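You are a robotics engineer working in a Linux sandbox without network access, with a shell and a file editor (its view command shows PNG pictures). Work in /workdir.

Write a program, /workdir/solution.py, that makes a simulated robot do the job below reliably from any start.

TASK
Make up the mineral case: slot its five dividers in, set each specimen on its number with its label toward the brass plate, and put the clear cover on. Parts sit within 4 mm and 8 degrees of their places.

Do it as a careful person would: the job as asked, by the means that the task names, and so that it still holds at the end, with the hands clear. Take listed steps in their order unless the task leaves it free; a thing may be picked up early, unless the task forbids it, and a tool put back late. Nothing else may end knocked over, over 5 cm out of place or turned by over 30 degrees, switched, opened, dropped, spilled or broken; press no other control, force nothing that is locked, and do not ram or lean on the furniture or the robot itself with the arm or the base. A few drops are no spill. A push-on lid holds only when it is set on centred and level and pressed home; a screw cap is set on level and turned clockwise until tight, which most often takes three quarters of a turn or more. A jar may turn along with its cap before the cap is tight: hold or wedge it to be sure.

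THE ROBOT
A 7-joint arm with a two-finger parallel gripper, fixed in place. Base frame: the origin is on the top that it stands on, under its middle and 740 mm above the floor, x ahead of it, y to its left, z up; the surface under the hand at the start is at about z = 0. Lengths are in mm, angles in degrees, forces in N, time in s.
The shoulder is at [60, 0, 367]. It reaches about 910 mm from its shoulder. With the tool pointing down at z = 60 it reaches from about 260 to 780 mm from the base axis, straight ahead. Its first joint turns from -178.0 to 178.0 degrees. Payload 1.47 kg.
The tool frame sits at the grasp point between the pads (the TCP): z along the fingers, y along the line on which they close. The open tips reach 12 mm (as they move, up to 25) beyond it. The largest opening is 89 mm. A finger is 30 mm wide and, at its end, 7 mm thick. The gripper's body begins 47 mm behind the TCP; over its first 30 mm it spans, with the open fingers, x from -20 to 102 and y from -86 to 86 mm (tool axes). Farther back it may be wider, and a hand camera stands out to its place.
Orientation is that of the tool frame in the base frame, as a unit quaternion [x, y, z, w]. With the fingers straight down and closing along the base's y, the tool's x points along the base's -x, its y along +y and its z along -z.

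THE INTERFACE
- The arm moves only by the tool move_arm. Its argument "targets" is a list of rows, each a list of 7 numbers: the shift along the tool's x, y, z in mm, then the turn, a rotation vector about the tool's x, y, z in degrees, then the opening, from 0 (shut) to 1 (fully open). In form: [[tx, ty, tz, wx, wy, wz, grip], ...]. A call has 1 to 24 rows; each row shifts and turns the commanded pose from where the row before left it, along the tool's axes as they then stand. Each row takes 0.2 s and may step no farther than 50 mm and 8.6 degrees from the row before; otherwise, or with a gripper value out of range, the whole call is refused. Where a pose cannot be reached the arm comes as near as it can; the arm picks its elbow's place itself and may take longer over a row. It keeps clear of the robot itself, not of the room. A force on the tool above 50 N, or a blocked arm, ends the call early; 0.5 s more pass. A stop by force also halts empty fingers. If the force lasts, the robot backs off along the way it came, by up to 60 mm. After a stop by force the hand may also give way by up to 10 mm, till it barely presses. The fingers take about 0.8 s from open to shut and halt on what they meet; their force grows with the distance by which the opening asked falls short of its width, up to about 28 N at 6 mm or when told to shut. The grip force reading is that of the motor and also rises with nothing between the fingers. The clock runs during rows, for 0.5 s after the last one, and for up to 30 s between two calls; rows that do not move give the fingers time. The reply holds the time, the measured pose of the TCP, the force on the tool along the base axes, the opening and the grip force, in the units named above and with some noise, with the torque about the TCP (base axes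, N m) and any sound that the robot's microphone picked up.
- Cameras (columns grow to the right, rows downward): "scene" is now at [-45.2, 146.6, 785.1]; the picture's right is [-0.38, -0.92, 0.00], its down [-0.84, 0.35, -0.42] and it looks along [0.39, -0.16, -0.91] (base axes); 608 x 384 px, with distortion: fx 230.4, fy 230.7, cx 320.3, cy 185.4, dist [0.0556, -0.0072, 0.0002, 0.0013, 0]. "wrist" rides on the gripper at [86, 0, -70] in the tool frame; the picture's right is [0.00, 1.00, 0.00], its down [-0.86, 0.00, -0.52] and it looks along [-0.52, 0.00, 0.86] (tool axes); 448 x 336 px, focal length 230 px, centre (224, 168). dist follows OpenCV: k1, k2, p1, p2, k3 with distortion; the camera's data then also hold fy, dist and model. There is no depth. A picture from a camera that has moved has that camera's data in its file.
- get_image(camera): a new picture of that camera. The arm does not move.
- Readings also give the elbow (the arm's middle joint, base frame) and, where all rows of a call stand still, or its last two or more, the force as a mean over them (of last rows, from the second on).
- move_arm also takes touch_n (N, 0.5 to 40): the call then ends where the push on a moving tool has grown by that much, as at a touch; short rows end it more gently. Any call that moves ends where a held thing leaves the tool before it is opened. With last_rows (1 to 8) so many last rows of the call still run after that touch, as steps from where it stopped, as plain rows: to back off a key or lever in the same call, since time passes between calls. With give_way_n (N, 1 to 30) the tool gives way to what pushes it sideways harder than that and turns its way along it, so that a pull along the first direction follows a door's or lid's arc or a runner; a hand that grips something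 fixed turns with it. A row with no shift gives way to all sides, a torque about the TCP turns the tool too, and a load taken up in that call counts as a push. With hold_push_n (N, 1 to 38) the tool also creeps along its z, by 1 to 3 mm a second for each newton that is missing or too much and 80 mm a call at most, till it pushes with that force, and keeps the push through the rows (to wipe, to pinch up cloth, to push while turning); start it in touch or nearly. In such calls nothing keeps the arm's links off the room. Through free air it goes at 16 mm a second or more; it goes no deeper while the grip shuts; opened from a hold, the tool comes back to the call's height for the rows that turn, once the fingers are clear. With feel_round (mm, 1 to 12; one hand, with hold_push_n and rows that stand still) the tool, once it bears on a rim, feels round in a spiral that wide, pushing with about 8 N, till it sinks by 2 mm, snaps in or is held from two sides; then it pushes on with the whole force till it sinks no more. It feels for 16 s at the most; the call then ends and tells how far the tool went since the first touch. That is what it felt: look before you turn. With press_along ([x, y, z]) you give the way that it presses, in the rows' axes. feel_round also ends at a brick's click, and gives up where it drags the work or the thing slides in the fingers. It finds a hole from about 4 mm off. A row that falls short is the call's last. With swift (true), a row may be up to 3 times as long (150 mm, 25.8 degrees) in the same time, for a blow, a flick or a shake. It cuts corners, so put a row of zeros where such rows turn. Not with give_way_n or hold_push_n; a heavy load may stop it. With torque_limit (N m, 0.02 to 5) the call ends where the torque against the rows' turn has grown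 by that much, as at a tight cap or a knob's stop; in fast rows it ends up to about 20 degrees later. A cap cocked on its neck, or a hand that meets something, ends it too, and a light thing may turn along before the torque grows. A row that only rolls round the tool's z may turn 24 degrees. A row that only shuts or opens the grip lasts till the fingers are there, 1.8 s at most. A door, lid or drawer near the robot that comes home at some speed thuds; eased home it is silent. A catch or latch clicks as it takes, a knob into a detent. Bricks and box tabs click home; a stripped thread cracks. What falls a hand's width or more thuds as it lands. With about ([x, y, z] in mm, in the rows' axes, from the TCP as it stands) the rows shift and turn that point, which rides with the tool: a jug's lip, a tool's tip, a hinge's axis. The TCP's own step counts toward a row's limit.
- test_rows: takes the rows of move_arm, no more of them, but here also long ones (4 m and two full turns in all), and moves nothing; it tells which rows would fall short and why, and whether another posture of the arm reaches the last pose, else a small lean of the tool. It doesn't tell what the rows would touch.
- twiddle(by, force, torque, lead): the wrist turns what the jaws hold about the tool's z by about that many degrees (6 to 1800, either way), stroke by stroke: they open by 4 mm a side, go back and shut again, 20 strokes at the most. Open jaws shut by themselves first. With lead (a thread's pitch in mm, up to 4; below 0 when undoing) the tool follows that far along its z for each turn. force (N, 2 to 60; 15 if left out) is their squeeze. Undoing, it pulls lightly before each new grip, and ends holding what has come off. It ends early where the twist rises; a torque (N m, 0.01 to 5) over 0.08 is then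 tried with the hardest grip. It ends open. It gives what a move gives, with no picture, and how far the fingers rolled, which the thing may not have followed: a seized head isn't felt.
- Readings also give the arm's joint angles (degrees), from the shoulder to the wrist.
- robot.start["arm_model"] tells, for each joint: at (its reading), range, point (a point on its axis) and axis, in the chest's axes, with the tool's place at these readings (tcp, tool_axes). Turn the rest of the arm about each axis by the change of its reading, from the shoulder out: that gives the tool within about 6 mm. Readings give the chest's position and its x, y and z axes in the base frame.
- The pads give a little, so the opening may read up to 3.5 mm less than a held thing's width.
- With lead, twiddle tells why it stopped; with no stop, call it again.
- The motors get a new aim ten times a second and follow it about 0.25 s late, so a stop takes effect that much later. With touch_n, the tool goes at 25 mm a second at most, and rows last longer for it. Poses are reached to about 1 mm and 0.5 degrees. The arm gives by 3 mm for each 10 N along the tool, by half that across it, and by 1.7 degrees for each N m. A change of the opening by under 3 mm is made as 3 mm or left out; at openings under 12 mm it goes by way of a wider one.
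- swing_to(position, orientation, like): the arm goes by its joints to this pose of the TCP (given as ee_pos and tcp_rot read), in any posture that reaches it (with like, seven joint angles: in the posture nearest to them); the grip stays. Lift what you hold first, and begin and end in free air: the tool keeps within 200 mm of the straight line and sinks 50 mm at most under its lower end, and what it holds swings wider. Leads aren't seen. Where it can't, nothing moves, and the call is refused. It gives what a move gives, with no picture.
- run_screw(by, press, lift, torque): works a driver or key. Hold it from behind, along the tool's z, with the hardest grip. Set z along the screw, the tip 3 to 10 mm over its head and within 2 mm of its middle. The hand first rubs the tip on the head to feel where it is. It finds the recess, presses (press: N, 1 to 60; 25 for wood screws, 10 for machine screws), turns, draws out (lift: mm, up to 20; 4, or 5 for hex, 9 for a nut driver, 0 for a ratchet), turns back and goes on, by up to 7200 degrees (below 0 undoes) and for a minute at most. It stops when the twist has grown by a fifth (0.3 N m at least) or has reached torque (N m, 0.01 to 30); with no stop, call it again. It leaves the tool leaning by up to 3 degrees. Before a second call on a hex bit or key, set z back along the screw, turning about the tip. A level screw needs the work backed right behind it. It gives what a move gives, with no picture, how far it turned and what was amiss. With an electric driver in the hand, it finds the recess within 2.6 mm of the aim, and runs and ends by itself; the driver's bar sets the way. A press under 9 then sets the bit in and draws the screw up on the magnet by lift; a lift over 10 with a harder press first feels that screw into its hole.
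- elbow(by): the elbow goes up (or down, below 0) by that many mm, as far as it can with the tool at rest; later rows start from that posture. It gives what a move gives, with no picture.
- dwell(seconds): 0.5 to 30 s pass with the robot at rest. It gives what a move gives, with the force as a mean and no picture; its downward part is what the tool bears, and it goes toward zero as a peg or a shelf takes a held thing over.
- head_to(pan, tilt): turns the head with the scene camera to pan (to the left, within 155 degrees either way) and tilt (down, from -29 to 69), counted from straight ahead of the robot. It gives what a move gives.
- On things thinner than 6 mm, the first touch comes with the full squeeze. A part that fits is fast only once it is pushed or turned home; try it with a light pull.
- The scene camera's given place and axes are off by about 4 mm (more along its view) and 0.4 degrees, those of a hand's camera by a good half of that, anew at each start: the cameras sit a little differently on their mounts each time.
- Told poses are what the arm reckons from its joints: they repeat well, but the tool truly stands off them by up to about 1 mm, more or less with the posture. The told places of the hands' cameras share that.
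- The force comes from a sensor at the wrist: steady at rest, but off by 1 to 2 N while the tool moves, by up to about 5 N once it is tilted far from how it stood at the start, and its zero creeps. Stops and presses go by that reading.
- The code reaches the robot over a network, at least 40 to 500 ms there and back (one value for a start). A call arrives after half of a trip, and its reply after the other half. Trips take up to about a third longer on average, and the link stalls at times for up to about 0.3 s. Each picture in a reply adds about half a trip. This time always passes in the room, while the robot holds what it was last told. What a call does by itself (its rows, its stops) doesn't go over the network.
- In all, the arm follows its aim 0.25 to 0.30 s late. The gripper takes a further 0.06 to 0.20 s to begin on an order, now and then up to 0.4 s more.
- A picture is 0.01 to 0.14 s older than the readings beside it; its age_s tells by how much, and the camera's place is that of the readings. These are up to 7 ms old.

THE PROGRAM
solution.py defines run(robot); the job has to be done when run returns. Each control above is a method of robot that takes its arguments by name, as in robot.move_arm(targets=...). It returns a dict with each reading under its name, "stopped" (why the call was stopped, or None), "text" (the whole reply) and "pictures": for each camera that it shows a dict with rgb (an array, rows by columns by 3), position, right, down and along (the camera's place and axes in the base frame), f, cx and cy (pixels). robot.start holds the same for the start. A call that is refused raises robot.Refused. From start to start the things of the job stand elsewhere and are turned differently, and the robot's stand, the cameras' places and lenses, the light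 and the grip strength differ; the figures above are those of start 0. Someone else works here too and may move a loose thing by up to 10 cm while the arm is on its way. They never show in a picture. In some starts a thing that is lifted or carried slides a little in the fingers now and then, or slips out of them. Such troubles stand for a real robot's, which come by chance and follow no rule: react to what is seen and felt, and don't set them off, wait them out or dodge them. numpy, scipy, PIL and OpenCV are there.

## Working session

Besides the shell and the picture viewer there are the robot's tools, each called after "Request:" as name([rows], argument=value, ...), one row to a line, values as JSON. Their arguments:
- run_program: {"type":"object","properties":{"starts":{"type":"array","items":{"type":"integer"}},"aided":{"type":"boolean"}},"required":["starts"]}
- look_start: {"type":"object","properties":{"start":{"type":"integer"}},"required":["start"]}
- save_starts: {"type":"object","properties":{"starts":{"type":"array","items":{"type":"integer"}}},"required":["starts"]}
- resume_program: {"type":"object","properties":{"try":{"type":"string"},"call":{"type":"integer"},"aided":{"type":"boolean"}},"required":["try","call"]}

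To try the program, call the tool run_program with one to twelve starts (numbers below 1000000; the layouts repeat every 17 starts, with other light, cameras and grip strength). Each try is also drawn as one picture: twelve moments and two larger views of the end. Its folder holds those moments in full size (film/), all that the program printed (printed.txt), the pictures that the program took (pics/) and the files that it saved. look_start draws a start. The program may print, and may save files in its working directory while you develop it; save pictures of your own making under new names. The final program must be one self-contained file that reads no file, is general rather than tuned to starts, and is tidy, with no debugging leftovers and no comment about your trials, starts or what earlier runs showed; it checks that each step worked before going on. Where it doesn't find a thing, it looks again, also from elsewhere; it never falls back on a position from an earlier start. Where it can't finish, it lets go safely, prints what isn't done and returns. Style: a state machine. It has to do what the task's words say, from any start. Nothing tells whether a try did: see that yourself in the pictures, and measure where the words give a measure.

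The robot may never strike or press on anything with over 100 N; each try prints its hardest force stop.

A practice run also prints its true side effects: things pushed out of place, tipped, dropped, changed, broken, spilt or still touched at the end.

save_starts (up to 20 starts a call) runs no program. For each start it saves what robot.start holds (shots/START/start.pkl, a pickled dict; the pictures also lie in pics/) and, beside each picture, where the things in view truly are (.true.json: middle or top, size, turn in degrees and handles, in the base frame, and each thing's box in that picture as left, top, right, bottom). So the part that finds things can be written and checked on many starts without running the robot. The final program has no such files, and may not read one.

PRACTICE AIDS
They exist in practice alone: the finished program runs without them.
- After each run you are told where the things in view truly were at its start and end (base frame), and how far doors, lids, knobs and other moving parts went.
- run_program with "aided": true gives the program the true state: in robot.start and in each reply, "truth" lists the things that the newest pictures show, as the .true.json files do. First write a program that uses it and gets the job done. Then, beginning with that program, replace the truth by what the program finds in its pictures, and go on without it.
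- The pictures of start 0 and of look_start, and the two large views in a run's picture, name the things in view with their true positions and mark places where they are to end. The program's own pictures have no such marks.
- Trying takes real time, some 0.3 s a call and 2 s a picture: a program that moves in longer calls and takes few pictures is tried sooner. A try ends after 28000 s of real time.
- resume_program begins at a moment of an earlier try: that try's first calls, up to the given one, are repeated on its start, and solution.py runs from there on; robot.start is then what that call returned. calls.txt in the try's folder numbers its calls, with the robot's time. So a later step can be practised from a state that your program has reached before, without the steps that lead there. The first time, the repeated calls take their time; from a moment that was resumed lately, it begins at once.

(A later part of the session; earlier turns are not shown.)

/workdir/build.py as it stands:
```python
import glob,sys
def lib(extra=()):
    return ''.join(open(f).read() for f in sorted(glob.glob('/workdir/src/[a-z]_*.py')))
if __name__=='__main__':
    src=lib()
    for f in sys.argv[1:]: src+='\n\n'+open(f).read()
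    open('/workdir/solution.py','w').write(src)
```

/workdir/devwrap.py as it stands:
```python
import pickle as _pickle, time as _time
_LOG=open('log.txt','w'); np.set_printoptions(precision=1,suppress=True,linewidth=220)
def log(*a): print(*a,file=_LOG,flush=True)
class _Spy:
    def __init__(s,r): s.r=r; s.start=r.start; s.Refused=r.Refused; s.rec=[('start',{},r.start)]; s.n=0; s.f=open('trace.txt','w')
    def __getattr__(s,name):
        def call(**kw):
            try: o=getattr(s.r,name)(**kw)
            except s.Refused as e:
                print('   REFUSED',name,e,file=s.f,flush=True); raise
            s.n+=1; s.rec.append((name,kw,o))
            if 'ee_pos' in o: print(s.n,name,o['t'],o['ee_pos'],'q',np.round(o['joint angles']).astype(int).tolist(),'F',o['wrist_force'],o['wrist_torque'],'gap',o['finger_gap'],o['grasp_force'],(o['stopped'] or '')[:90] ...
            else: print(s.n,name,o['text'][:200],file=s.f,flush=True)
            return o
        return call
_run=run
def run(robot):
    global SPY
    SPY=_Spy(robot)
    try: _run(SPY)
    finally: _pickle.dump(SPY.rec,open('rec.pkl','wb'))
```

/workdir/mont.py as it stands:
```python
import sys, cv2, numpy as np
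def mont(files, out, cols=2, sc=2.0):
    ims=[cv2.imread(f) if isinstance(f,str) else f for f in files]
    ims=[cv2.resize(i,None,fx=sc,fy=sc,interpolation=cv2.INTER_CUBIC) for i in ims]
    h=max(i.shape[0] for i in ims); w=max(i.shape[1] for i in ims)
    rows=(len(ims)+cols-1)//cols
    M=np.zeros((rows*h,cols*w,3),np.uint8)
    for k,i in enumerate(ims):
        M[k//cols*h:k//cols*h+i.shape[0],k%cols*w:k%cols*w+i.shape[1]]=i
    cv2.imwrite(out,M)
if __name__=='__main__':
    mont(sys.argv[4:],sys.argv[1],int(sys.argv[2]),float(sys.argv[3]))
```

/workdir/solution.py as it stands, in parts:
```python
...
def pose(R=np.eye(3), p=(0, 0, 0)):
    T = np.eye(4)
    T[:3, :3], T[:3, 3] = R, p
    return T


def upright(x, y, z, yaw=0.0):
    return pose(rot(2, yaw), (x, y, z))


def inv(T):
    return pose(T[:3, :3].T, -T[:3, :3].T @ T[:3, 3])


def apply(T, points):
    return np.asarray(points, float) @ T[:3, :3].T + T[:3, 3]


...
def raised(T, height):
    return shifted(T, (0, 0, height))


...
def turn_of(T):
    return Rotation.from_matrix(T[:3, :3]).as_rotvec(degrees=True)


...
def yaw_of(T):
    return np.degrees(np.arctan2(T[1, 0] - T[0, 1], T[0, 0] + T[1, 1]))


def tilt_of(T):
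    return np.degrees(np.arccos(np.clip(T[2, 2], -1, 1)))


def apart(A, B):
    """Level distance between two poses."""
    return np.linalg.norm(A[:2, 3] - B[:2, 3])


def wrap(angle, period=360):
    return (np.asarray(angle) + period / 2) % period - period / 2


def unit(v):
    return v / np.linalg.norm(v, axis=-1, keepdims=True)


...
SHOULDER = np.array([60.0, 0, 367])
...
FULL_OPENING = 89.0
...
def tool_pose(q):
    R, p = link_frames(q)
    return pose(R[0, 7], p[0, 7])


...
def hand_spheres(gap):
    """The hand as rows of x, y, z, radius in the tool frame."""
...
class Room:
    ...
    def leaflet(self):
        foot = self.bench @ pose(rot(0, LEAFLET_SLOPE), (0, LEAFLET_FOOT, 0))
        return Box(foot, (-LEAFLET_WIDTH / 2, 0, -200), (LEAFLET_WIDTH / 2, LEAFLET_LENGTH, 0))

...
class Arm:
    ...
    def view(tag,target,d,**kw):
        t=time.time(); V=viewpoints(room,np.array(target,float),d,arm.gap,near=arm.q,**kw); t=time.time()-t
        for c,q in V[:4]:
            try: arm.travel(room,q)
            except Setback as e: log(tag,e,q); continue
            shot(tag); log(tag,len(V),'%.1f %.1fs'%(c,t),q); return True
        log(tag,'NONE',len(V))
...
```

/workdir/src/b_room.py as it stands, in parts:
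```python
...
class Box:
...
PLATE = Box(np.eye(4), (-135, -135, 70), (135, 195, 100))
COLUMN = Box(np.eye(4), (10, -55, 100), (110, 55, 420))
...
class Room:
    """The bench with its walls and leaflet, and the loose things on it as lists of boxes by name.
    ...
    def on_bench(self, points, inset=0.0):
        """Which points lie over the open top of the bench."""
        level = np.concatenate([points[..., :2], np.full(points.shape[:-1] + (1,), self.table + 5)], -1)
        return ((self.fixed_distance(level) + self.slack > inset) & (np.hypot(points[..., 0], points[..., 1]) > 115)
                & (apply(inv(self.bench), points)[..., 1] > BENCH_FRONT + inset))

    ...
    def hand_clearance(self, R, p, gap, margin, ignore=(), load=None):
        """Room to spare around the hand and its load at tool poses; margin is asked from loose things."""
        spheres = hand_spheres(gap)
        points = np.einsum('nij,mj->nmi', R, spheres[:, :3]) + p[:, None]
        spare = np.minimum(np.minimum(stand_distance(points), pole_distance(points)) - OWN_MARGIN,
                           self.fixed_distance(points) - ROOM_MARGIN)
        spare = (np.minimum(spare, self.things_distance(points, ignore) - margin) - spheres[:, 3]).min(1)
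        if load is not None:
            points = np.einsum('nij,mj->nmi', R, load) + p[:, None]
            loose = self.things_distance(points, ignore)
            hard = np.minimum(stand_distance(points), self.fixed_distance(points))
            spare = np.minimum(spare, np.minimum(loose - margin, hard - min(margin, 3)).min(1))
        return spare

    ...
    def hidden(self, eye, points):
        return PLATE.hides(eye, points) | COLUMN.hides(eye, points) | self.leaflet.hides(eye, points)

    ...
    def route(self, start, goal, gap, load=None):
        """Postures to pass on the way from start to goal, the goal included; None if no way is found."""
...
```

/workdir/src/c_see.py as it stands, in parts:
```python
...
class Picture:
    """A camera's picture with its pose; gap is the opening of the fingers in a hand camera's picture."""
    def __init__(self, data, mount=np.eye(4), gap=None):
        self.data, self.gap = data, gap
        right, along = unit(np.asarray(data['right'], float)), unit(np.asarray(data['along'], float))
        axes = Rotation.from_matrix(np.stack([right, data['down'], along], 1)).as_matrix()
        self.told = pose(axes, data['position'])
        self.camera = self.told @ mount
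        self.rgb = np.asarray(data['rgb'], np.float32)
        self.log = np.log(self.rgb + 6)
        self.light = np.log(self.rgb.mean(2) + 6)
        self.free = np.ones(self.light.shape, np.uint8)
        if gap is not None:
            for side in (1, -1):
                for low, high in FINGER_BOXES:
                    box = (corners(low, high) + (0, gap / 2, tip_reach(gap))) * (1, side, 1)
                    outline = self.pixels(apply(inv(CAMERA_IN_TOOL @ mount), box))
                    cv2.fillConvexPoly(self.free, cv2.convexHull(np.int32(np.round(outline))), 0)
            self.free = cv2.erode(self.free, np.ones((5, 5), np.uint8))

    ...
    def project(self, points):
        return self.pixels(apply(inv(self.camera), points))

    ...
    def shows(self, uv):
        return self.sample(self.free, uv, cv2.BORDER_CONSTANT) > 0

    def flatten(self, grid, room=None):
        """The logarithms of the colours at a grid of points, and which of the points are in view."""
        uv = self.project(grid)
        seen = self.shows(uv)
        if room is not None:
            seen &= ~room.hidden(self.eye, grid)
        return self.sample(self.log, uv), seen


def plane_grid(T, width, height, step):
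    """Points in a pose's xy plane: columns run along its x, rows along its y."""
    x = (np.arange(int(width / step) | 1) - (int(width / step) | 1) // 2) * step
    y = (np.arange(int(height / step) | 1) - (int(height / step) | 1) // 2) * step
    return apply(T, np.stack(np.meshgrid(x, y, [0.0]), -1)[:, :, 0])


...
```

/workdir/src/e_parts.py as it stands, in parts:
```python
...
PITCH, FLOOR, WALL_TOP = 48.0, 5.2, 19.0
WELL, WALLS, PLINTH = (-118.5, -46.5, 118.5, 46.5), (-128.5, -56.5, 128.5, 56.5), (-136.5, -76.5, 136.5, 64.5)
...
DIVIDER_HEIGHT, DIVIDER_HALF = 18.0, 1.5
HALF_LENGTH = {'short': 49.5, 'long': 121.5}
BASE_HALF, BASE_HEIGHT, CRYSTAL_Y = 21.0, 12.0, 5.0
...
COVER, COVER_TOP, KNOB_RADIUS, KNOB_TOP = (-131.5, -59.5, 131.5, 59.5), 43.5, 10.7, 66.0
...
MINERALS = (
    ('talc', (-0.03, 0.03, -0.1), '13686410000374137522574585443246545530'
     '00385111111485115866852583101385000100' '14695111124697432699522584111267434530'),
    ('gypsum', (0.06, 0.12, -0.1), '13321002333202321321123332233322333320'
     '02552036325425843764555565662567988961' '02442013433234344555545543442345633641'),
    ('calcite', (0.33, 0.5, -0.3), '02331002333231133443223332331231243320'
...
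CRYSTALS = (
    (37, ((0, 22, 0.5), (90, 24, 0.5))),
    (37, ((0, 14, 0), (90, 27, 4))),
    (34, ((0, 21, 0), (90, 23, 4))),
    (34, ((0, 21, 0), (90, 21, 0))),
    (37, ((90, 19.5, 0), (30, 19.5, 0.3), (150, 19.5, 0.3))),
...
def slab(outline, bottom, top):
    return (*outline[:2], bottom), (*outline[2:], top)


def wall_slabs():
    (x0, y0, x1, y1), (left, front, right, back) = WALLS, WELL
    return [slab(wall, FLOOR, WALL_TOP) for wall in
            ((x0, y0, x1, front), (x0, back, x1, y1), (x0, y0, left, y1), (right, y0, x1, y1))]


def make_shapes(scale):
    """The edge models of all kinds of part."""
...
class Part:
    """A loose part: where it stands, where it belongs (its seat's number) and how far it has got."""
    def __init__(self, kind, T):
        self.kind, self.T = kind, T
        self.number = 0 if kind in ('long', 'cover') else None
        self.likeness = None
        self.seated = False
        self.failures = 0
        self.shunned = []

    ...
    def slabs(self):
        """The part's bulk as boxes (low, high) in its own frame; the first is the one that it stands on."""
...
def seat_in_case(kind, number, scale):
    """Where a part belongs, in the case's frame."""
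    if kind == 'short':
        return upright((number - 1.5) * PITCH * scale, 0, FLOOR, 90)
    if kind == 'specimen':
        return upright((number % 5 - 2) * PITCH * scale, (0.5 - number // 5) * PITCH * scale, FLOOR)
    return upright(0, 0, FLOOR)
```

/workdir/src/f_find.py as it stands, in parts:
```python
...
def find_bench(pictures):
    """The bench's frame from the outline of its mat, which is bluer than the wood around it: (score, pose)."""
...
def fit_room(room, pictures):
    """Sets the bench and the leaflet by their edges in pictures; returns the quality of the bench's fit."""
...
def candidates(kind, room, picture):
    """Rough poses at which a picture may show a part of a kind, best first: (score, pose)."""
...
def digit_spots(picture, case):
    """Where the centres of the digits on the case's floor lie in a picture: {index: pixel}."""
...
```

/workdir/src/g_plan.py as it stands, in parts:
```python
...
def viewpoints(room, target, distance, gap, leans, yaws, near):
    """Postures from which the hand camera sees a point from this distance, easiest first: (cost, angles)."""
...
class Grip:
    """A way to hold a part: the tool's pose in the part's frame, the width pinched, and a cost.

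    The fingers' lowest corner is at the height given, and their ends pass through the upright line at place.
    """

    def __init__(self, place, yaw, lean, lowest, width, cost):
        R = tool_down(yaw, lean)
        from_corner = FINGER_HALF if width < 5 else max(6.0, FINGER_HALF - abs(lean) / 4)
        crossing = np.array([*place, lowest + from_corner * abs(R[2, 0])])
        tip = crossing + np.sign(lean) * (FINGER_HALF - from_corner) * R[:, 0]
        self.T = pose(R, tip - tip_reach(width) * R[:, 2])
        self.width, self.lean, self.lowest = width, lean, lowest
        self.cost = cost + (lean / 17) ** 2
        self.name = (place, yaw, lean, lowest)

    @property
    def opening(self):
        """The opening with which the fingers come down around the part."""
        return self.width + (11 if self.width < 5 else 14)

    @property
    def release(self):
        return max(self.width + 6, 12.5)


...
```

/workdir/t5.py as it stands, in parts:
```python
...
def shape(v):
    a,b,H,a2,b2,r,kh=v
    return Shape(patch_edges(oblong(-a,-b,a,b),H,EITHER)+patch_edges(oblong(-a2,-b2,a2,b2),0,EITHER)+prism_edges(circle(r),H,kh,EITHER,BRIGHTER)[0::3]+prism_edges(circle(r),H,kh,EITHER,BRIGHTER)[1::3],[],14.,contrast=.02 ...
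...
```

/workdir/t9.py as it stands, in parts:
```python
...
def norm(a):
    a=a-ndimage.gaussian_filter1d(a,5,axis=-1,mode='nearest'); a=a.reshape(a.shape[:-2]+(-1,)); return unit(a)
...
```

```bash
cd /workdir
cat > src/m_arm.py <<'E'


# ---------------------------------------------------------------- moving the arm


class Setback(Exception):
    """A step did not work out; the state machine looks again and retries."""


class Arm:
    """The robot's arm with its latest readings."""

    def __init__(self, robot):
        self.robot = robot
        self.mount = np.eye(4)
        self.grip = 1.0
        self.read(robot.start)

    def read(self, reply):
        self.T = pose(Rotation.from_quat(reply['tcp_rot']).as_matrix(), reply['ee_pos'])
        self.q = np.array(reply['joint angles'], float)
        self.gap = float(reply['finger_gap'])
        self.force = np.array(reply['wrist_force'], float)
        self.torque = np.array(reply['wrist_torque'], float)
        self.stopped = reply['stopped']

    def picture(self):
        return Picture(self.robot.get_image(camera='wrist')['pictures']['wrist'], self.mount, self.gap)

    def rest(self):
        self.read(self.robot.dwell(seconds=0.5))

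    def travel(self, room, goal, load=None):
        """Goes to a posture by a free way; False if there is none."""
        for q in room.route(self.q, goal, self.gap, load) or [None]:
            if q is None:
                return False
            T = tool_pose(q)
            try:
                self.read(self.robot.swing_to(position=T[:3, 3].tolist(), like=q.tolist(),
                                              orientation=Rotation.from_matrix(T[:3, :3]).as_quat().tolist()))
            except self.robot.Refused:
                return False
            if self.stopped:
                raise Setback(self.stopped)
        return True

    def rows(self, T, step, turn):
        """Rows that lead straight from the present pose to T."""
        move = inv(self.T) @ T
        spin = turn_of(move)
        count = int(np.ceil(max(np.linalg.norm(move[:3, 3]) / step, np.linalg.norm(spin) / turn, 1e-3)))
        back = Rotation.from_rotvec(-np.outer(np.arange(count) / count, spin), degrees=True)
        return [[*shift, *(spin / count).tolist(), self.grip] for shift in back.apply(move[:3, 3] / count).tolist()]

    def feel(self, T, force, step=4.0):
        """Goes straight towards T until the push grows by force; returns whether it met something."""
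        rows = self.rows(T, step, 2.0)
        for first in range(0, len(rows), 24):
            self.read(self.robot.move_arm(targets=rows[first:first + 24], touch_n=force))
            if self.stopped:
                return True
        return False

    def line(self, T, step=20.0):
        """Goes straight to T."""
        rows = self.rows(T, step, 5.0)
        for first in range(0, len(rows), 24):
            self.read(self.robot.move_arm(targets=rows[first:first + 24]))
            if self.stopped:
                raise Setback(self.stopped)

    def open_to(self, gap):
        self.grip = float(np.clip(gap / FULL_OPENING, 0, 1))
        self.read(self.robot.move_arm(targets=[[0, 0, 0, 0, 0, 0, self.grip]]))
E
python3 - <<'E'
s=open('/workdir/src/c_see.py').read()
s=s.replace("        self.camera = self.told @ mount\n","        self.mount = mount\n")
s=s.replace('''    @property
    def eye(self):''','''    @property
    def camera(self):
        return self.told @ self.mount

    @property
    def eye(self):''')
s=s.replace('''    def flatten(''','''    def covers(self, points, room):
        """Which points are in plain view."""
        ahead = (points - self.eye) @ self.camera[:3, 2] > 30
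        return ahead & self.shows(self.project(points)) & ~room.hidden(self.eye, points)

    def flatten(''')
s=s.replace("        self.light = np.log(self.rgb.mean(2) + 6)\n        self.free = np.ones(self.light.shape, np.uint8)","        self.free = np.ones(self.rgb.shape[:2], np.uint8)")
open('/workdir/src/c_see.py','w').write(s)
s=open('/workdir/src/b_room.py').read()
s=s.replace("spheres = hand_spheres(gap)","spheres = hand_spheres(round(gap * 2) / 2)")
open('/workdir/src/b_room.py','w').write(s)
s=open('/workdir/src/e_parts.py').read()
s=s.replace('''        self.likeness = None
        self.seated = False
''','''        self.pictures = []      # close views of it where it stands now
        self.seated = False
''')
open('/workdir/src/e_parts.py','w').write(s)
s=open('/workdir/src/f_find.py').read()
s+='''

def without_trend(ink):
    return unit((ink - ndimage.gaussian_filter1d(ink, 5, axis=-1, mode='nearest')).reshape(ink.shape[:-2] + (-1,)))


def read_label(pictures, T, scale):
    """The number (from 0) of the specimen at a pose, by its label's text and its crystal's colour; None if in doubt."""
    known = without_trend(np.array([list(ink) for _, _, ink in MINERALS], float).reshape(-1, 3, 38))
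    tints = np.array([tint for _, tint, _ in MINERALS])
    likeness = []
    for found in filter(None, (label_print(picture, T, scale) for picture in pictures)):
        ink, (red, green, blue) = found
        off = (np.array([red - green, green - blue, (red + green + blue) / 3]) - tints) / (0.12, 0.12, 0.5)
        likeness.append(known @ without_trend(ink + 1e-6 * np.arange(38)) - 0.06 * np.minimum(np.linalg.norm(off, axis=1), 5))
    if likeness:
        likeness = max(likeness, key=np.max)
        second, best = np.sort(likeness)[-2:]
        if best > 0.42 and best - second > 0.17:
            return int(np.argmax(likeness))
    return None


def ends_sharply(pictures, kind, T, scale):
    """Whether a divider's bright top runs its whole length and no farther, as far as that can be seen."""
    half = HALF_LENGTH[kind] * scale
    stretches = [(a, a + 0.4 * half) for a in half * np.array([-0.95, -0.5, 0.1, 0.55])]
    stretches += [(-half - 14, -half - 3), (half + 3, half + 14)]
    for picture in pictures:
        grid = np.array([[[(x, y, DIVIDER_HEIGHT * scale) for x in np.linspace(*stretch, 9)] for y in (-4, 0, 4)]
                         for stretch in stretches])
        colour, seen = picture.flatten(apply(T, grid))
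        warm = np.median(colour.mean(-1) + 0.5 * (colour[..., 0] - colour[..., 2]), axis=-1)
        ridge, seen = warm[:, 1] - np.maximum(warm[:, 0], warm[:, 2]), seen.all((1, 2))
        if seen[:4].any():
            typical = np.median(ridge[:4][seen[:4]])
            if (ridge[:4][seen[:4]] < 0.2 * typical).any() or (ridge[4:][seen[4:]] > 0.6 * typical).any():
                return False
    return True
'''
open('/workdir/src/f_find.py','w').write(s)
E
cat > src/n_scene.py <<'E'


# ---------------------------------------------------------------- knowing where things are

WANTED = {'long': 1, 'specimen': 10, 'cover': 1, 'short': 4}
LEAST_SCORE = {'long': 0.55, 'specimen': 0.35, 'cover': 0.55, 'short': 0.47}
LEAST_QUALITY = {'long': 0.42, 'specimen': 0.4, 'cover': 0.38, 'short': 0.42, 'case': 0.35}
TURN_DOUBT = {'long': 0.4, 'specimen': 2.0, 'cover': 0.4, 'short': 0.8, 'case': 0.4}    # degrees to a millimetre


class Scene:
    """What is known of the room, the case and the parts, and the ways of looking for them."""

    def __init__(self, arm):
        self.arm = arm
        start = arm.robot.start['pictures']
        self.first_pictures = [Picture(start['scene']), Picture(start['wrist'], gap=arm.gap)]
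        self.room = Room(find_bench(self.first_pictures)[1])
        self.expect_anything(True)
        self.scale, self.shapes = 1.0, make_shapes(1.0)
        self.case, self.case_pictures = None, []
        self.parts, self.overviews, self.proposals, self.rejected = [], [], [], []
        self.load = None

    def expect_anything(self, unknown):
        """While parts are unaccounted for, the hand keeps above the height of the tallest."""
        self.room.things['unknown'] = [Box(self.room.bench, (-700, -500, -50), (700, 500, KNOB_TOP - 8))] * unknown

    def place(self, part, T):
        part.T = T
        self.room.things[part] = part.boxes()

    def forget(self, part):
        self.room.things.pop(part, None)
        if part in self.parts:
            self.parts.remove(part)

    def missing(self):
        return [kind for kind, count in WANTED.items() if sum(part.kind == kind for part in self.parts) < count]

    def seat(self, part):
        return self.case @ seat_in_case(part.kind, part.number, self.scale)

    def place_case(self, T):
        for part in self.parts:
            if part.seated:
                self.place(part, T @ inv(self.case) @ part.T)
        self.case = T
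        self.room.things['case'] = [Box(T, *self.scale * np.array(bulk)) for bulk in [slab(PLINTH, 0, FLOOR)] + wall_slabs()]

    def hiders(self, subject):
        boxes = [PLATE, COLUMN, self.room.leaflet]
        for name, more in self.room.things.items():
            if name not in (subject, 'unknown') and getattr(name, 'kind', None) != 'cover':
                boxes += more
        return boxes

    def fit(self, part, pictures, doubt, guess=None):
        """Fits a part that stands level, within about doubt millimetres of where it is thought to be."""
        spread = (doubt, doubt, 0.25, 0, 0, doubt * TURN_DOUBT[part.kind])
        guess = part.T if guess is None else guess
        near = [box for box in self.hiders(part) if box.distance(guess[:3, 3]) < 200]
        fit = Fit(self.shapes[part.kind], guess, pictures, spread, hiders=near)
        fit.T[2, 3] = guess[2, 3]
        fit.good = fit.quality > LEAST_QUALITY[part.kind] and fit.count >= 14
        return fit

    def look(self, target, distance, leans=(25, 10, 40, -10), yaws=range(0, 360, 20)):
        """A picture of a point from about this distance; None if the hand can't get there."""
        for farther, tries in ((1, leans), (1.25, (25, 5, 45, -15, -35, 65))):
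            views = viewpoints(self.room, np.asarray(target), distance * farther, self.arm.gap, tries, yaws, self.arm.q)
            for _, q in views[:2] + views[2:14:3]:
                if self.arm.travel(self.room, q, self.load):
                    return self.arm.picture()
        return None

    def overview(self, target, distance):
        picture = self.look(target, distance)
        if picture is not None:
            self.overviews.append(picture)
        return picture

    def measure_room(self):
        room = self.room
        self.overview(apply(room.bench, (0, -20, 0)), 470)
        room.bench = find_bench(self.first_pictures + self.overviews)[1]
        fit_room(room, self.overviews)
        room.slack = 25.0
        for side in (-330, 330):
            self.overview(apply(room.bench, (side, -10, 0)), 470)
        if fit_room(room, self.overviews) < 0.2:
            raise Setback('the mat is not where it seemed to be')
        room.slack = 0.0
        self.expect_anything(True)

    def spot_case(self, pictures):
        """The case's rough pose in any of these pictures, or None."""
        fits = []
        for picture in pictures:
            for _, T in candidates('case', self.room, picture)[:2]:
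                for other_way in (0, 180):
                    for shift in (-6, 6):
                        guess = T @ upright(0, shift, 0, other_way)
                        if self.case is None or abs(wrap(yaw_of(guess) - yaw_of(self.case))) < 90:
                            fit = Fit(self.shapes['case'], guess, [picture], (4, 4, 0, 0, 0, 1.5), hiders=(PLATE, COLUMN))
                            digits = len(digit_spots(picture, fit.T)) if fit.quality > 0.3 else 0
                            fits.append((fit.quality * min(1, fit.count / 60) + digits / 40, fit.T))
        score, T = max(fits, key=lambda fit: fit[0], default=(0, None))
        return T if score > LEAST_QUALITY['case'] else None

    def measure_case(self, rough):
        """Looks at the empty case from all sides, which also tells how the camera sits on the hand."""
        middle, heading = apply(rough, (0, 0, FLOOR)), yaw_of(rough)
        for turn, distance, leans in ((90, 200, (0, 12, -15)), (0, 240, (28, 15, 40)), (270, 200, (28, 12, 40)),
                                      (180, 240, (0, 15, -15))):
            picture = self.look(middle, distance, leans, heading + turn + np.array([0, -20, 20, -40, 40]))
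            if picture is not None:
                self.case_pictures.append(picture)
        self.case = rough
        self.calibrate()

    def calibrate(self, table=None):
        found = calibrate(self.case_pictures + self.overviews[:3], self.case, table)
        if found is None or found[3] > 0.2:
            self.case = None
            raise Setback('the numbers in the case are not clear')
        self.arm.mount, case, self.scale, _ = found
        for picture in self.case_pictures + self.overviews + [p for part in self.parts for p in part.pictures]:
            picture.mount = self.arm.mount
        self.room.bench[2, 3] = case[2, 3]
        self.shapes = make_shapes(self.scale)
        self.place_case(case)
        for part in self.parts:
            part.T[2, 3] = case[2, 3]
            self.place(part, self.fit(part, part.pictures, 1.0).T)

    def is_taken(self, part):
        """Whether a part would stand inside the case or another part."""
        low, high = np.array(part.slabs()[0], float)
        points = apply(part.T, np.linspace((0.9 * low[0], 0, 3), (0.9 * high[0], 0, 3), 7))
        boxes = [boxes[0] for name, boxes in self.room.things.items() if boxes and name not in (part, 'unknown')]
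        inside = np.array([box.distance(points) < 3 for box in boxes]).any(0)
        return inside.mean() > 0.4 or not self.room.on_bench(part.T[:3, 3], 5)

    def propose(self, picture):
        """Notes the places where a picture seems to show parts of the kinds that are missing."""
        for kind in self.missing():
            for score, T in candidates(kind, self.room, picture)[:25]:
                part = Part(kind, T)
                if score < LEAST_SCORE[kind] or (kind != 'cover' and self.is_taken(part)):
                    continue
                guesses = [T @ upright(0, 0, 0, yaw) for yaw in range(0, 180, 4)] if kind == 'cover' else [T]
                fit = max((self.fit(part, [picture], 4 if kind == 'cover' else 2.5, guess) for guess in guesses),
                          key=lambda fit: fit.quality * min(1, fit.count / 45))
                if fit.quality > LEAST_QUALITY[kind] - 0.06:
                    part.T = fit.T
                    self.proposals.append((score + fit.quality, part))

    def next_proposal(self):
        """The most likely of the noted places that is still of interest, or None."""
        missing = self.missing()
        self.proposals = [(merit, part) for merit, part in self.proposals
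                          if part.kind in missing and not self.is_taken(part)
                          and not any(kind == part.kind and apart(T, part.T) < 5 for kind, T in self.rejected)]
        if not self.proposals:
            return None
        kind = min((part.kind for _, part in self.proposals), key=missing.index)
        best = max(merit for merit, part in self.proposals if part.kind == kind)
        likely = [(merit, part) for merit, part in self.proposals if part.kind == kind and merit > min(best, 1.35) - 0.2]
        _, nearest = min(likely, key=lambda proposal: apart(proposal[1].T, self.arm.T))
        chosen = max((proposal for proposal in likely if apart(proposal[1].T, nearest.T) < 45), key=lambda p: p[0])
        self.proposals = [proposal for proposal in self.proposals if proposal is not chosen]
        return chosen[1]

    def close_view(self, part, attempt):
        heading, sideways = yaw_of(part.T), np.array([0, 15, -15, 30, -30, 180, 195, 165, 210, 150])
        if part.kind == 'specimen':
            leans = ((25, 12, 38), (12, 0, 38), (38, 0, -15))[attempt % 3]
            label = apply(part.T, (0, -6, BASE_HEIGHT))
            yaws = range(0, 360, 20) if attempt == 0 else heading + 90 + np.arange(-80, 81, 20)
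            return self.look(label, 185, leans, yaws)
        distance = {'short': 190, 'long': 215, 'cover': 235}[part.kind]
        leans = ((25, 12, 38), (8, 38, -8))[attempt % 2]
        top = apply(part.T, (0, 0, part.slabs()[0][1][2]))
        picture = self.look(top, distance, leans, heading + 90 + sideways + 40 * (attempt % 2))
        return picture or self.look(top, distance + 50, leans)

    def inspect(self, part):
        """Looks closely at a part, to be sure of it and of its pose; returns whether it is there."""
        part.pictures, doubts = [], 0
        for attempt in range(4):
            picture = self.close_view(part, attempt)
            fit = picture and self.fit(part, [picture], 3.0)
            if not (fit and fit.good) or (part.kind in HALF_LENGTH and not ends_sharply([picture], part.kind, fit.T, self.scale)):
                doubts += 1
                if doubts > 1 + len(part.pictures) or (fit and fit.count > 20 and fit.quality < 0.25):
                    return False
                continue
            part.pictures.append(picture)
            part.T = fit.T if len(part.pictures) == 1 else self.fit(part, part.pictures, 1.0, fit.T).T
            if part.kind == 'specimen':
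                part.number = read_label(part.pictures, part.T, self.scale)
                if part.number is not None:
                    return True
            elif part.kind != 'cover' or len(part.pictures) > 1:
                return True
        return False

    def admit(self, part):
        """Takes an inspected part into the list, in place of an older record of the same one."""
        for other in self.parts[:]:
            if other.kind == part.kind != 'short' and other.number == part.number:
                part.failures = other.failures
                self.forget(other)
        self.parts.append(part)
        self.place(part, part.T)

    def least_seen(self, distance):
        """The middle of the largest stretch of bench that no overview has shown well; None if none is left."""
        grid = plane_grid(raised(self.room.bench, BASE_HEIGHT), 1200, 860, 20)
        unseen = self.room.on_bench(grid, 22) & (np.linalg.norm(grid - SHOULDER, axis=-1) < 1000)
        unseen &= PLATE.distance(grid + 70 * UP) > 0
        for picture in self.overviews:
            ray = picture.eye - grid
            near = (np.linalg.norm(ray, axis=-1) < 1.25 * distance) & (unit(ray)[..., 2] > 0.72)
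            unseen &= ~ndimage.binary_erosion(picture.covers(grid, self.room) & near, np.ones((3, 3)), border_value=1)
        for target in self.tried:
            unseen &= np.linalg.norm(grid - target, axis=-1) > 70
        if unseen.sum() < 3:
            return None
        density = ndimage.gaussian_filter(unseen.astype(float), distance / 90, mode='constant') * unseen
        self.tried.append(grid[np.unravel_index(np.argmax(density), density.shape)])
        return self.tried[-1]

    def find_parts(self, hint=None):
        """Looks over the bench, again and from nearer, until every part is found; returns whether all are."""
        if hint is not None:
            self.overviews, self.proposals, self.rejected = [], [], []
            self.overview(hint, 330)
        fresh, self.tried = self.overviews[:], []
        for distance in (470, 330, 250):
            while True:
                for picture in fresh:
                    self.propose(picture)
                while (part := self.next_proposal()) is not None:
                    guess = part.T
                    if self.inspect(part):
                        self.admit(part)
                    else:
                        self.rejected.append((part.kind, guess))
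                        log('rejected', part.kind, guess[:3, 3])
                if not self.missing():
                    return True
                target = self.least_seen(distance)
                if target is None:
                    break
                log('overview', distance, target, self.missing())
                fresh = list(filter(None, [self.overview(target, distance)]))
            fresh, self.tried, self.rejected = [], [], []
        return False
E
cat > survey_test.py <<'E'
import time, pickle
def run(robot):
    arm=Arm(robot); t0=time.time(); S=Scene(arm)
    S.measure_room(); log('room',S.room.bench[:3,3],yaw_of(S.room.bench),time.time()-t0)
    c=S.spot_case(S.overviews); log('case',c[:3,3],yaw_of(c),time.time()-t0)
    S.measure_case(c); log('cal',arm.mount[:3,3],S.case[:3,3],yaw_of(S.case),S.scale,len(S.case_pictures),time.time()-t0)
    ok=S.find_parts(); log('found',ok,S.missing(),time.time()-t0)
    for p in S.parts: log(' ',p,p.T[:3,3],round(yaw_of(p.T),1),len(p.pictures),err(p))
    pickle.dump(dict(bench=S.room.bench,leaflet=S.room.leaflet.__dict__,case=S.case,scale=S.scale,mount=arm.mount,q=arm.q,parts=[(p.kind,p.number,p.T) for p in S.parts]),open('scene.pkl','wb'))
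E
python3 - <<'E'
s=open('/workdir/devwrap.py').read()
s=s.replace("            s.n+=1; s.rec.append((name,kw,o))\n","            s.n+=1; s.rec.append((name,kw,o))\n            if 'truth' in o and name=='get_image': s.truth=o['truth']; s.seen=o['truth']+s.seen[:400]\n")
s=s.replace("s.n=0;","s.n=0; s.truth=[]; s.seen=[];")
s=s.replace("def log(*a): print(*a,file=_LOG,flush=True)","def log(*a): print('[%d]'%SPY.n,*[('%.2f'%x if isinstance(x,(float,np.floating)) else x) for x in a],file=_LOG,flush=True)")
s+='''
def err(p,T=None,recent=False):
    T=p.T if T is None else T
    key=MINERALS[p.number][0] if p.kind=='specimen' and p.number is not None else p.kind
    c=[t for t in (SPY.truth if recent else SPY.seen) if key in t['name'] and ('cover' in t['name'])==(key=='cover')]
    if not c: return None
    t=min(c,key=lambda t:np.linalg.norm(t['centre'][:2]-T[:2,3])) if key in('short','specimen') else c[0]
    h=t['size'][2]/2
    return np.r_[apply(T,(0,0,(CRYSTALS[p.number][0]/2 if p.kind=='specimen' and p.number is not None else h)))-t['centre'],wrap(yaw_of(T)-t['yaw'],360 if p.kind=='specimen' else 180),tilt_of(T),t['tilt']]
'''
open('/workdir/devwrap.py','w').write(s)
E
python3 build.py survey_test.py devwrap.py && python3 -c "import ast;ast.parse(open('/workdir/solution.py').read())"
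```

```text
(no output)
```

Request:
run_program(starts=[43,45], aided=true)

```text
start 43: the program ran to its end; ended at 527 s after 654 calls; force stops 0; side effects: none; picture: runs/012_start43/film.png
truly, at the start (base frame, mm): mineral case middle [370.0, -215.0, 6.0], turned 167.0 degrees; short divider middle [460.0, -452.0, 5.0], turned -116.0 degrees; short divider middle [411.0, -426.0, 5.0], turned -83.0 degrees; short divider middle [342.0, -443.0, 5.0], turned -107.0 degrees; short divider middle [296.0, -413.0, 5.0], turned -105.0 degrees; long divider middle [362.0, -347.0, 5.0], turned 172.0 degrees; talc specimen middle [170.0, -189.0, 15.0], turned -151.0 degrees; gypsum specimen middle [643.0, -457.0, 15.0], turned -70.0 degrees; calcite specimen middle [0.0, -179.0, 13.0], turned -6.0 degrees; fluorite specimen middle [706.0, -181.0, 13.0], turned -6.0 degrees; apatite specimen middle [771.0, -321.0, 15.0], turned 175.0 degrees; feldspar specimen middle [83.0, -222.0, 15.0], turned -115.0 degrees; quartz specimen middle [618.0, -574.0, 16.0], turned -78.0 degrees; topaz specimen middle [611.0, -267.0, 15.0], turned 177.0 degrees; corundum specimen middle [573.0, -177.0, 14.0], turned -84.0 degrees; diamond specimen middle [610.0, -379.0, 13.0], turned -162.0 degrees
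truly, at the end (base frame, mm): mineral case middle [370.0, -215.0, 6.0], turned 167.0 degrees; short divider middle [460.0, -452.0, 5.0], turned -116.0 degrees; short divider middle [411.0, -426.0, 5.0], turned -83.0 degrees; short divider middle [342.0, -443.0, 5.0], turned -107.0 degrees; short divider middle [296.0, -413.0, 5.0], turned -105.0 degrees; long divider middle [362.0, -347.0, 5.0], turned 172.0 degrees; talc specimen middle [170.0, -189.0, 15.0], turned -151.0 degrees; gypsum specimen middle [643.0, -457.0, 15.0], turned -70.0 degrees; calcite specimen middle [0.0, -179.0, 13.0], turned -6.0 degrees; fluorite specimen middle [706.0, -181.0, 13.0], turned -6.0 degrees; feldspar specimen middle [83.0, -222.0, 15.0], turned -115.0 degrees; quartz specimen middle [618.0, -574.0, 16.0], turned -78.0 degrees; topaz specimen middle [611.0, -267.0, 15.0], turned 177.0 degrees; corundum specimen middle [573.0, -177.0, 14.0], turned -84.0 degrees; diamond specimen middle [610.0, -379.0, 13.0], turned -162.0 degrees; case cover middle [34.0, -365.0, 29.0], turned 161.0 degrees

start 45: the program ran to its end; ended at 548 s after 689 calls; force stops 0; side effects: none; picture: runs/012_start45/film.png
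truly, at the start (base frame, mm): mineral case middle [168.0, 282.0, 6.0], turned -83.0 degrees; short divider middle [336.0, 391.0, 6.0], turned 8.0 degrees; short divider middle [350.0, 324.0, 6.0], turned 7.0 degrees; short divider middle [357.0, 284.0, 6.0], turned 9.0 degrees; short divider middle [352.0, 238.0, 6.0], turned 9.0 degrees; long divider middle [275.0, 302.0, 6.0], turned -81.0 degrees; talc specimen middle [292.0, 74.0, 15.0], turned 11.0 degrees; gypsum specimen middle [233.0, 678.0, 15.0], turned 93.0 degrees; calcite specimen middle [289.0, -92.0, 14.0], turned 85.0 degrees; fluorite specimen middle [162.0, 702.0, 14.0], turned -152.0 degrees; apatite specimen middle [-62.0, 478.0, 15.0], turned -159.0 degrees; feldspar specimen middle [387.0, 146.0, 15.0], turned -97.0 degrees; quartz specimen middle [236.0, 546.0, 16.0], turned -117.0 degrees; topaz specimen middle [384.0, 607.0, 16.0], turned -25.0 degrees; corundum specimen middle [-33.0, 380.0, 15.0], turned -156.0 degrees; diamond specimen middle [314.0, 447.0, 14.0], turned -84.0 degrees
truly, at the end (base frame, mm): mineral case middle [168.0, 282.0, 6.0], turned -83.0 degrees; short divider middle [336.0, 391.0, 6.0], turned 8.0 degrees; short divider middle [350.0, 324.0, 6.0], turned 7.0 degrees; short divider middle [357.0, 284.0, 6.0], turned 9.0 degrees; short divider middle [352.0, 238.0, 6.0], turned 9.0 degrees; long divider middle [275.0, 302.0, 6.0], turned -81.0 degrees; talc specimen middle [292.0, 74.0, 15.0], turned 11.0 degrees; gypsum specimen middle [233.0, 678.0, 15.0], turned 93.0 degrees; calcite specimen middle [289.0, -92.0, 14.0], turned 85.0 degrees; fluorite specimen middle [162.0, 702.0, 14.0], turned -152.0 degrees; apatite specimen middle [-62.0, 478.0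, 15.0], turned -159.0 degrees; feldspar specimen middle [387.0, 146.0, 15.0], turned -97.0 degrees; quartz specimen middle [321.0, 520.0, 16.0], turned -114.0 degrees; topaz specimen middle [384.0, 607.0, 16.0], turned -25.0 degrees; corundum specimen middle [-33.0, 380.0, 15.0], turned -156.0 degrees; diamond specimen middle [314.0, 447.0, 14.0], turned -84.0 degrees
```

```bash
cd /workdir && wc -l src/*.py devwrap.py survey_test.py L.py && head -c 7000 runs/012_start43/log.txt
```

```text
  196 src/a_geometry.py
  195 src/b_room.py
  132 src/c_see.py
  139 src/d_fit.py
   32 src/dev.py
  129 src/e_parts.py
  197 src/f_find.py
  197 src/g_plan.py
   63 src/kin.py
   75 src/m_arm.py
  260 src/n_scene.py
   31 devwrap.py
    9 survey_test.py
   24 L.py
 1679 total
[6] room [ 355.6 -348.7   -4. ] 173.50 10.43
[6] case [ 364.3 -219.4   -4. ] 166.98 14.74
[14] cal [ 1.  -2.8  1.5] [ 368.5 -220.8   -3.1] 166.83 1.00 4 25.54
[82] rejected specimen [ 611.5 -266.2   -3.1]
[86] rejected specimen [ 619.  -264.5   -3.1]
[152] rejected specimen [ 706.8 -179.    -3.1]
[154] rejected specimen [ 708.1 -174.2   -3.1]
[222] rejected specimen [ 572.2 -177.    -3.1]
[226] rejected specimen [ 566.5 -173.4   -3.1]
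[293] rejected specimen [ 610.7 -378.1   -3.1]
[295] rejected specimen [ 608.7 -384.3   -3.1]
[364] rejected specimen [ 644.3 -454.9   -3.1]
[428] rejected specimen [ 618.7 -573.5   -3.1]
[501] rejected specimen [ 772.1 -318.3   -3.1]
[570] rejected specimen [  82.4 -221.6   -3.1]
[574] rejected specimen [  76.4 -224.3   -3.1]
[640] rejected specimen [ 169.6 -189.4   -3.1]
[654] found True [] 412.64
[654]   a long divider [ 363.6 -346.9   -3.1] -8.60 1 [ 1.6  0.1  0.9 -0.6  0.   0. ]
[654]   a specimen [ 619.  -264.5   -3.1] 174.20 0 [ 8.   2.5  1.4 -2.8  0.   0. ]
[654]   a specimen [ 708.1 -174.2   -3.1] -5.10 0 [ 2.1  6.8 -0.7  0.9 25.5  0. ]
[654]   a specimen [ 566.5 -173.4   -3.1] -84.10 0 [-6.5  3.6  1.5 -0.1  0.   0. ]
[654]   a specimen [ 608.7 -384.3   -3.1] -162.00 0 [-1.3 -5.3  2.1 -0.   0.   0. ]
[654]   specimen 2 (gypsum) [ 644.3 -454.9   -3.1] -66.10 0 [ 1.3  2.1 -0.1  3.9 14.   0. ]
[654]   a specimen [ 620.3 -574.8   -3.1] -78.20 1 [ 2.3 -0.8  0.5 -0.2  0.   0. ]
[654]   a specimen [ 776.9 -317.1   -3.1] -179.70 2 [ 5.9  3.9 22.5  5.3  0.   0. ]
[654]   a specimen [  76.4 -224.3   -3.1] -114.40 0 [-6.6 -2.3  5.4  0.6  0.   0. ]
[654]   a specimen [ 168.5 -190.4   -3.1] -151.70 1 [-1.5 -1.4  0.9 -0.7  0.   0. ]
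[654]   specimen 3 (calcite) [  -0.2 -180.2   -3.1] -6.50 1 [-0.2 -1.2  0.9 -0.5  0.   0. ]
[654]   the cover [  34.4 -365.3   -3.1] -18.80 2 None
[654]   a short divider [ 296.6 -413.3   -3.1] -105.20 1 [ 0.6 -0.3  0.9 -0.2  0.   0. ]
[654]   a short divider [ 342.5 -442.8   -3.1] -107.40 1 [ 0.5  0.2  0.9 -0.4  0.   0. ]
[654]   a short divider [ 411.7 -426.3   -3.1] -83.60 1 [ 0.7 -0.3  0.9 -0.6  0.   0. ]
[654]   a short divider [ 460.9 -451.9   -3.1] -115.90 1 [0.9 0.1 0.9 0.1 0.  0. ]
```

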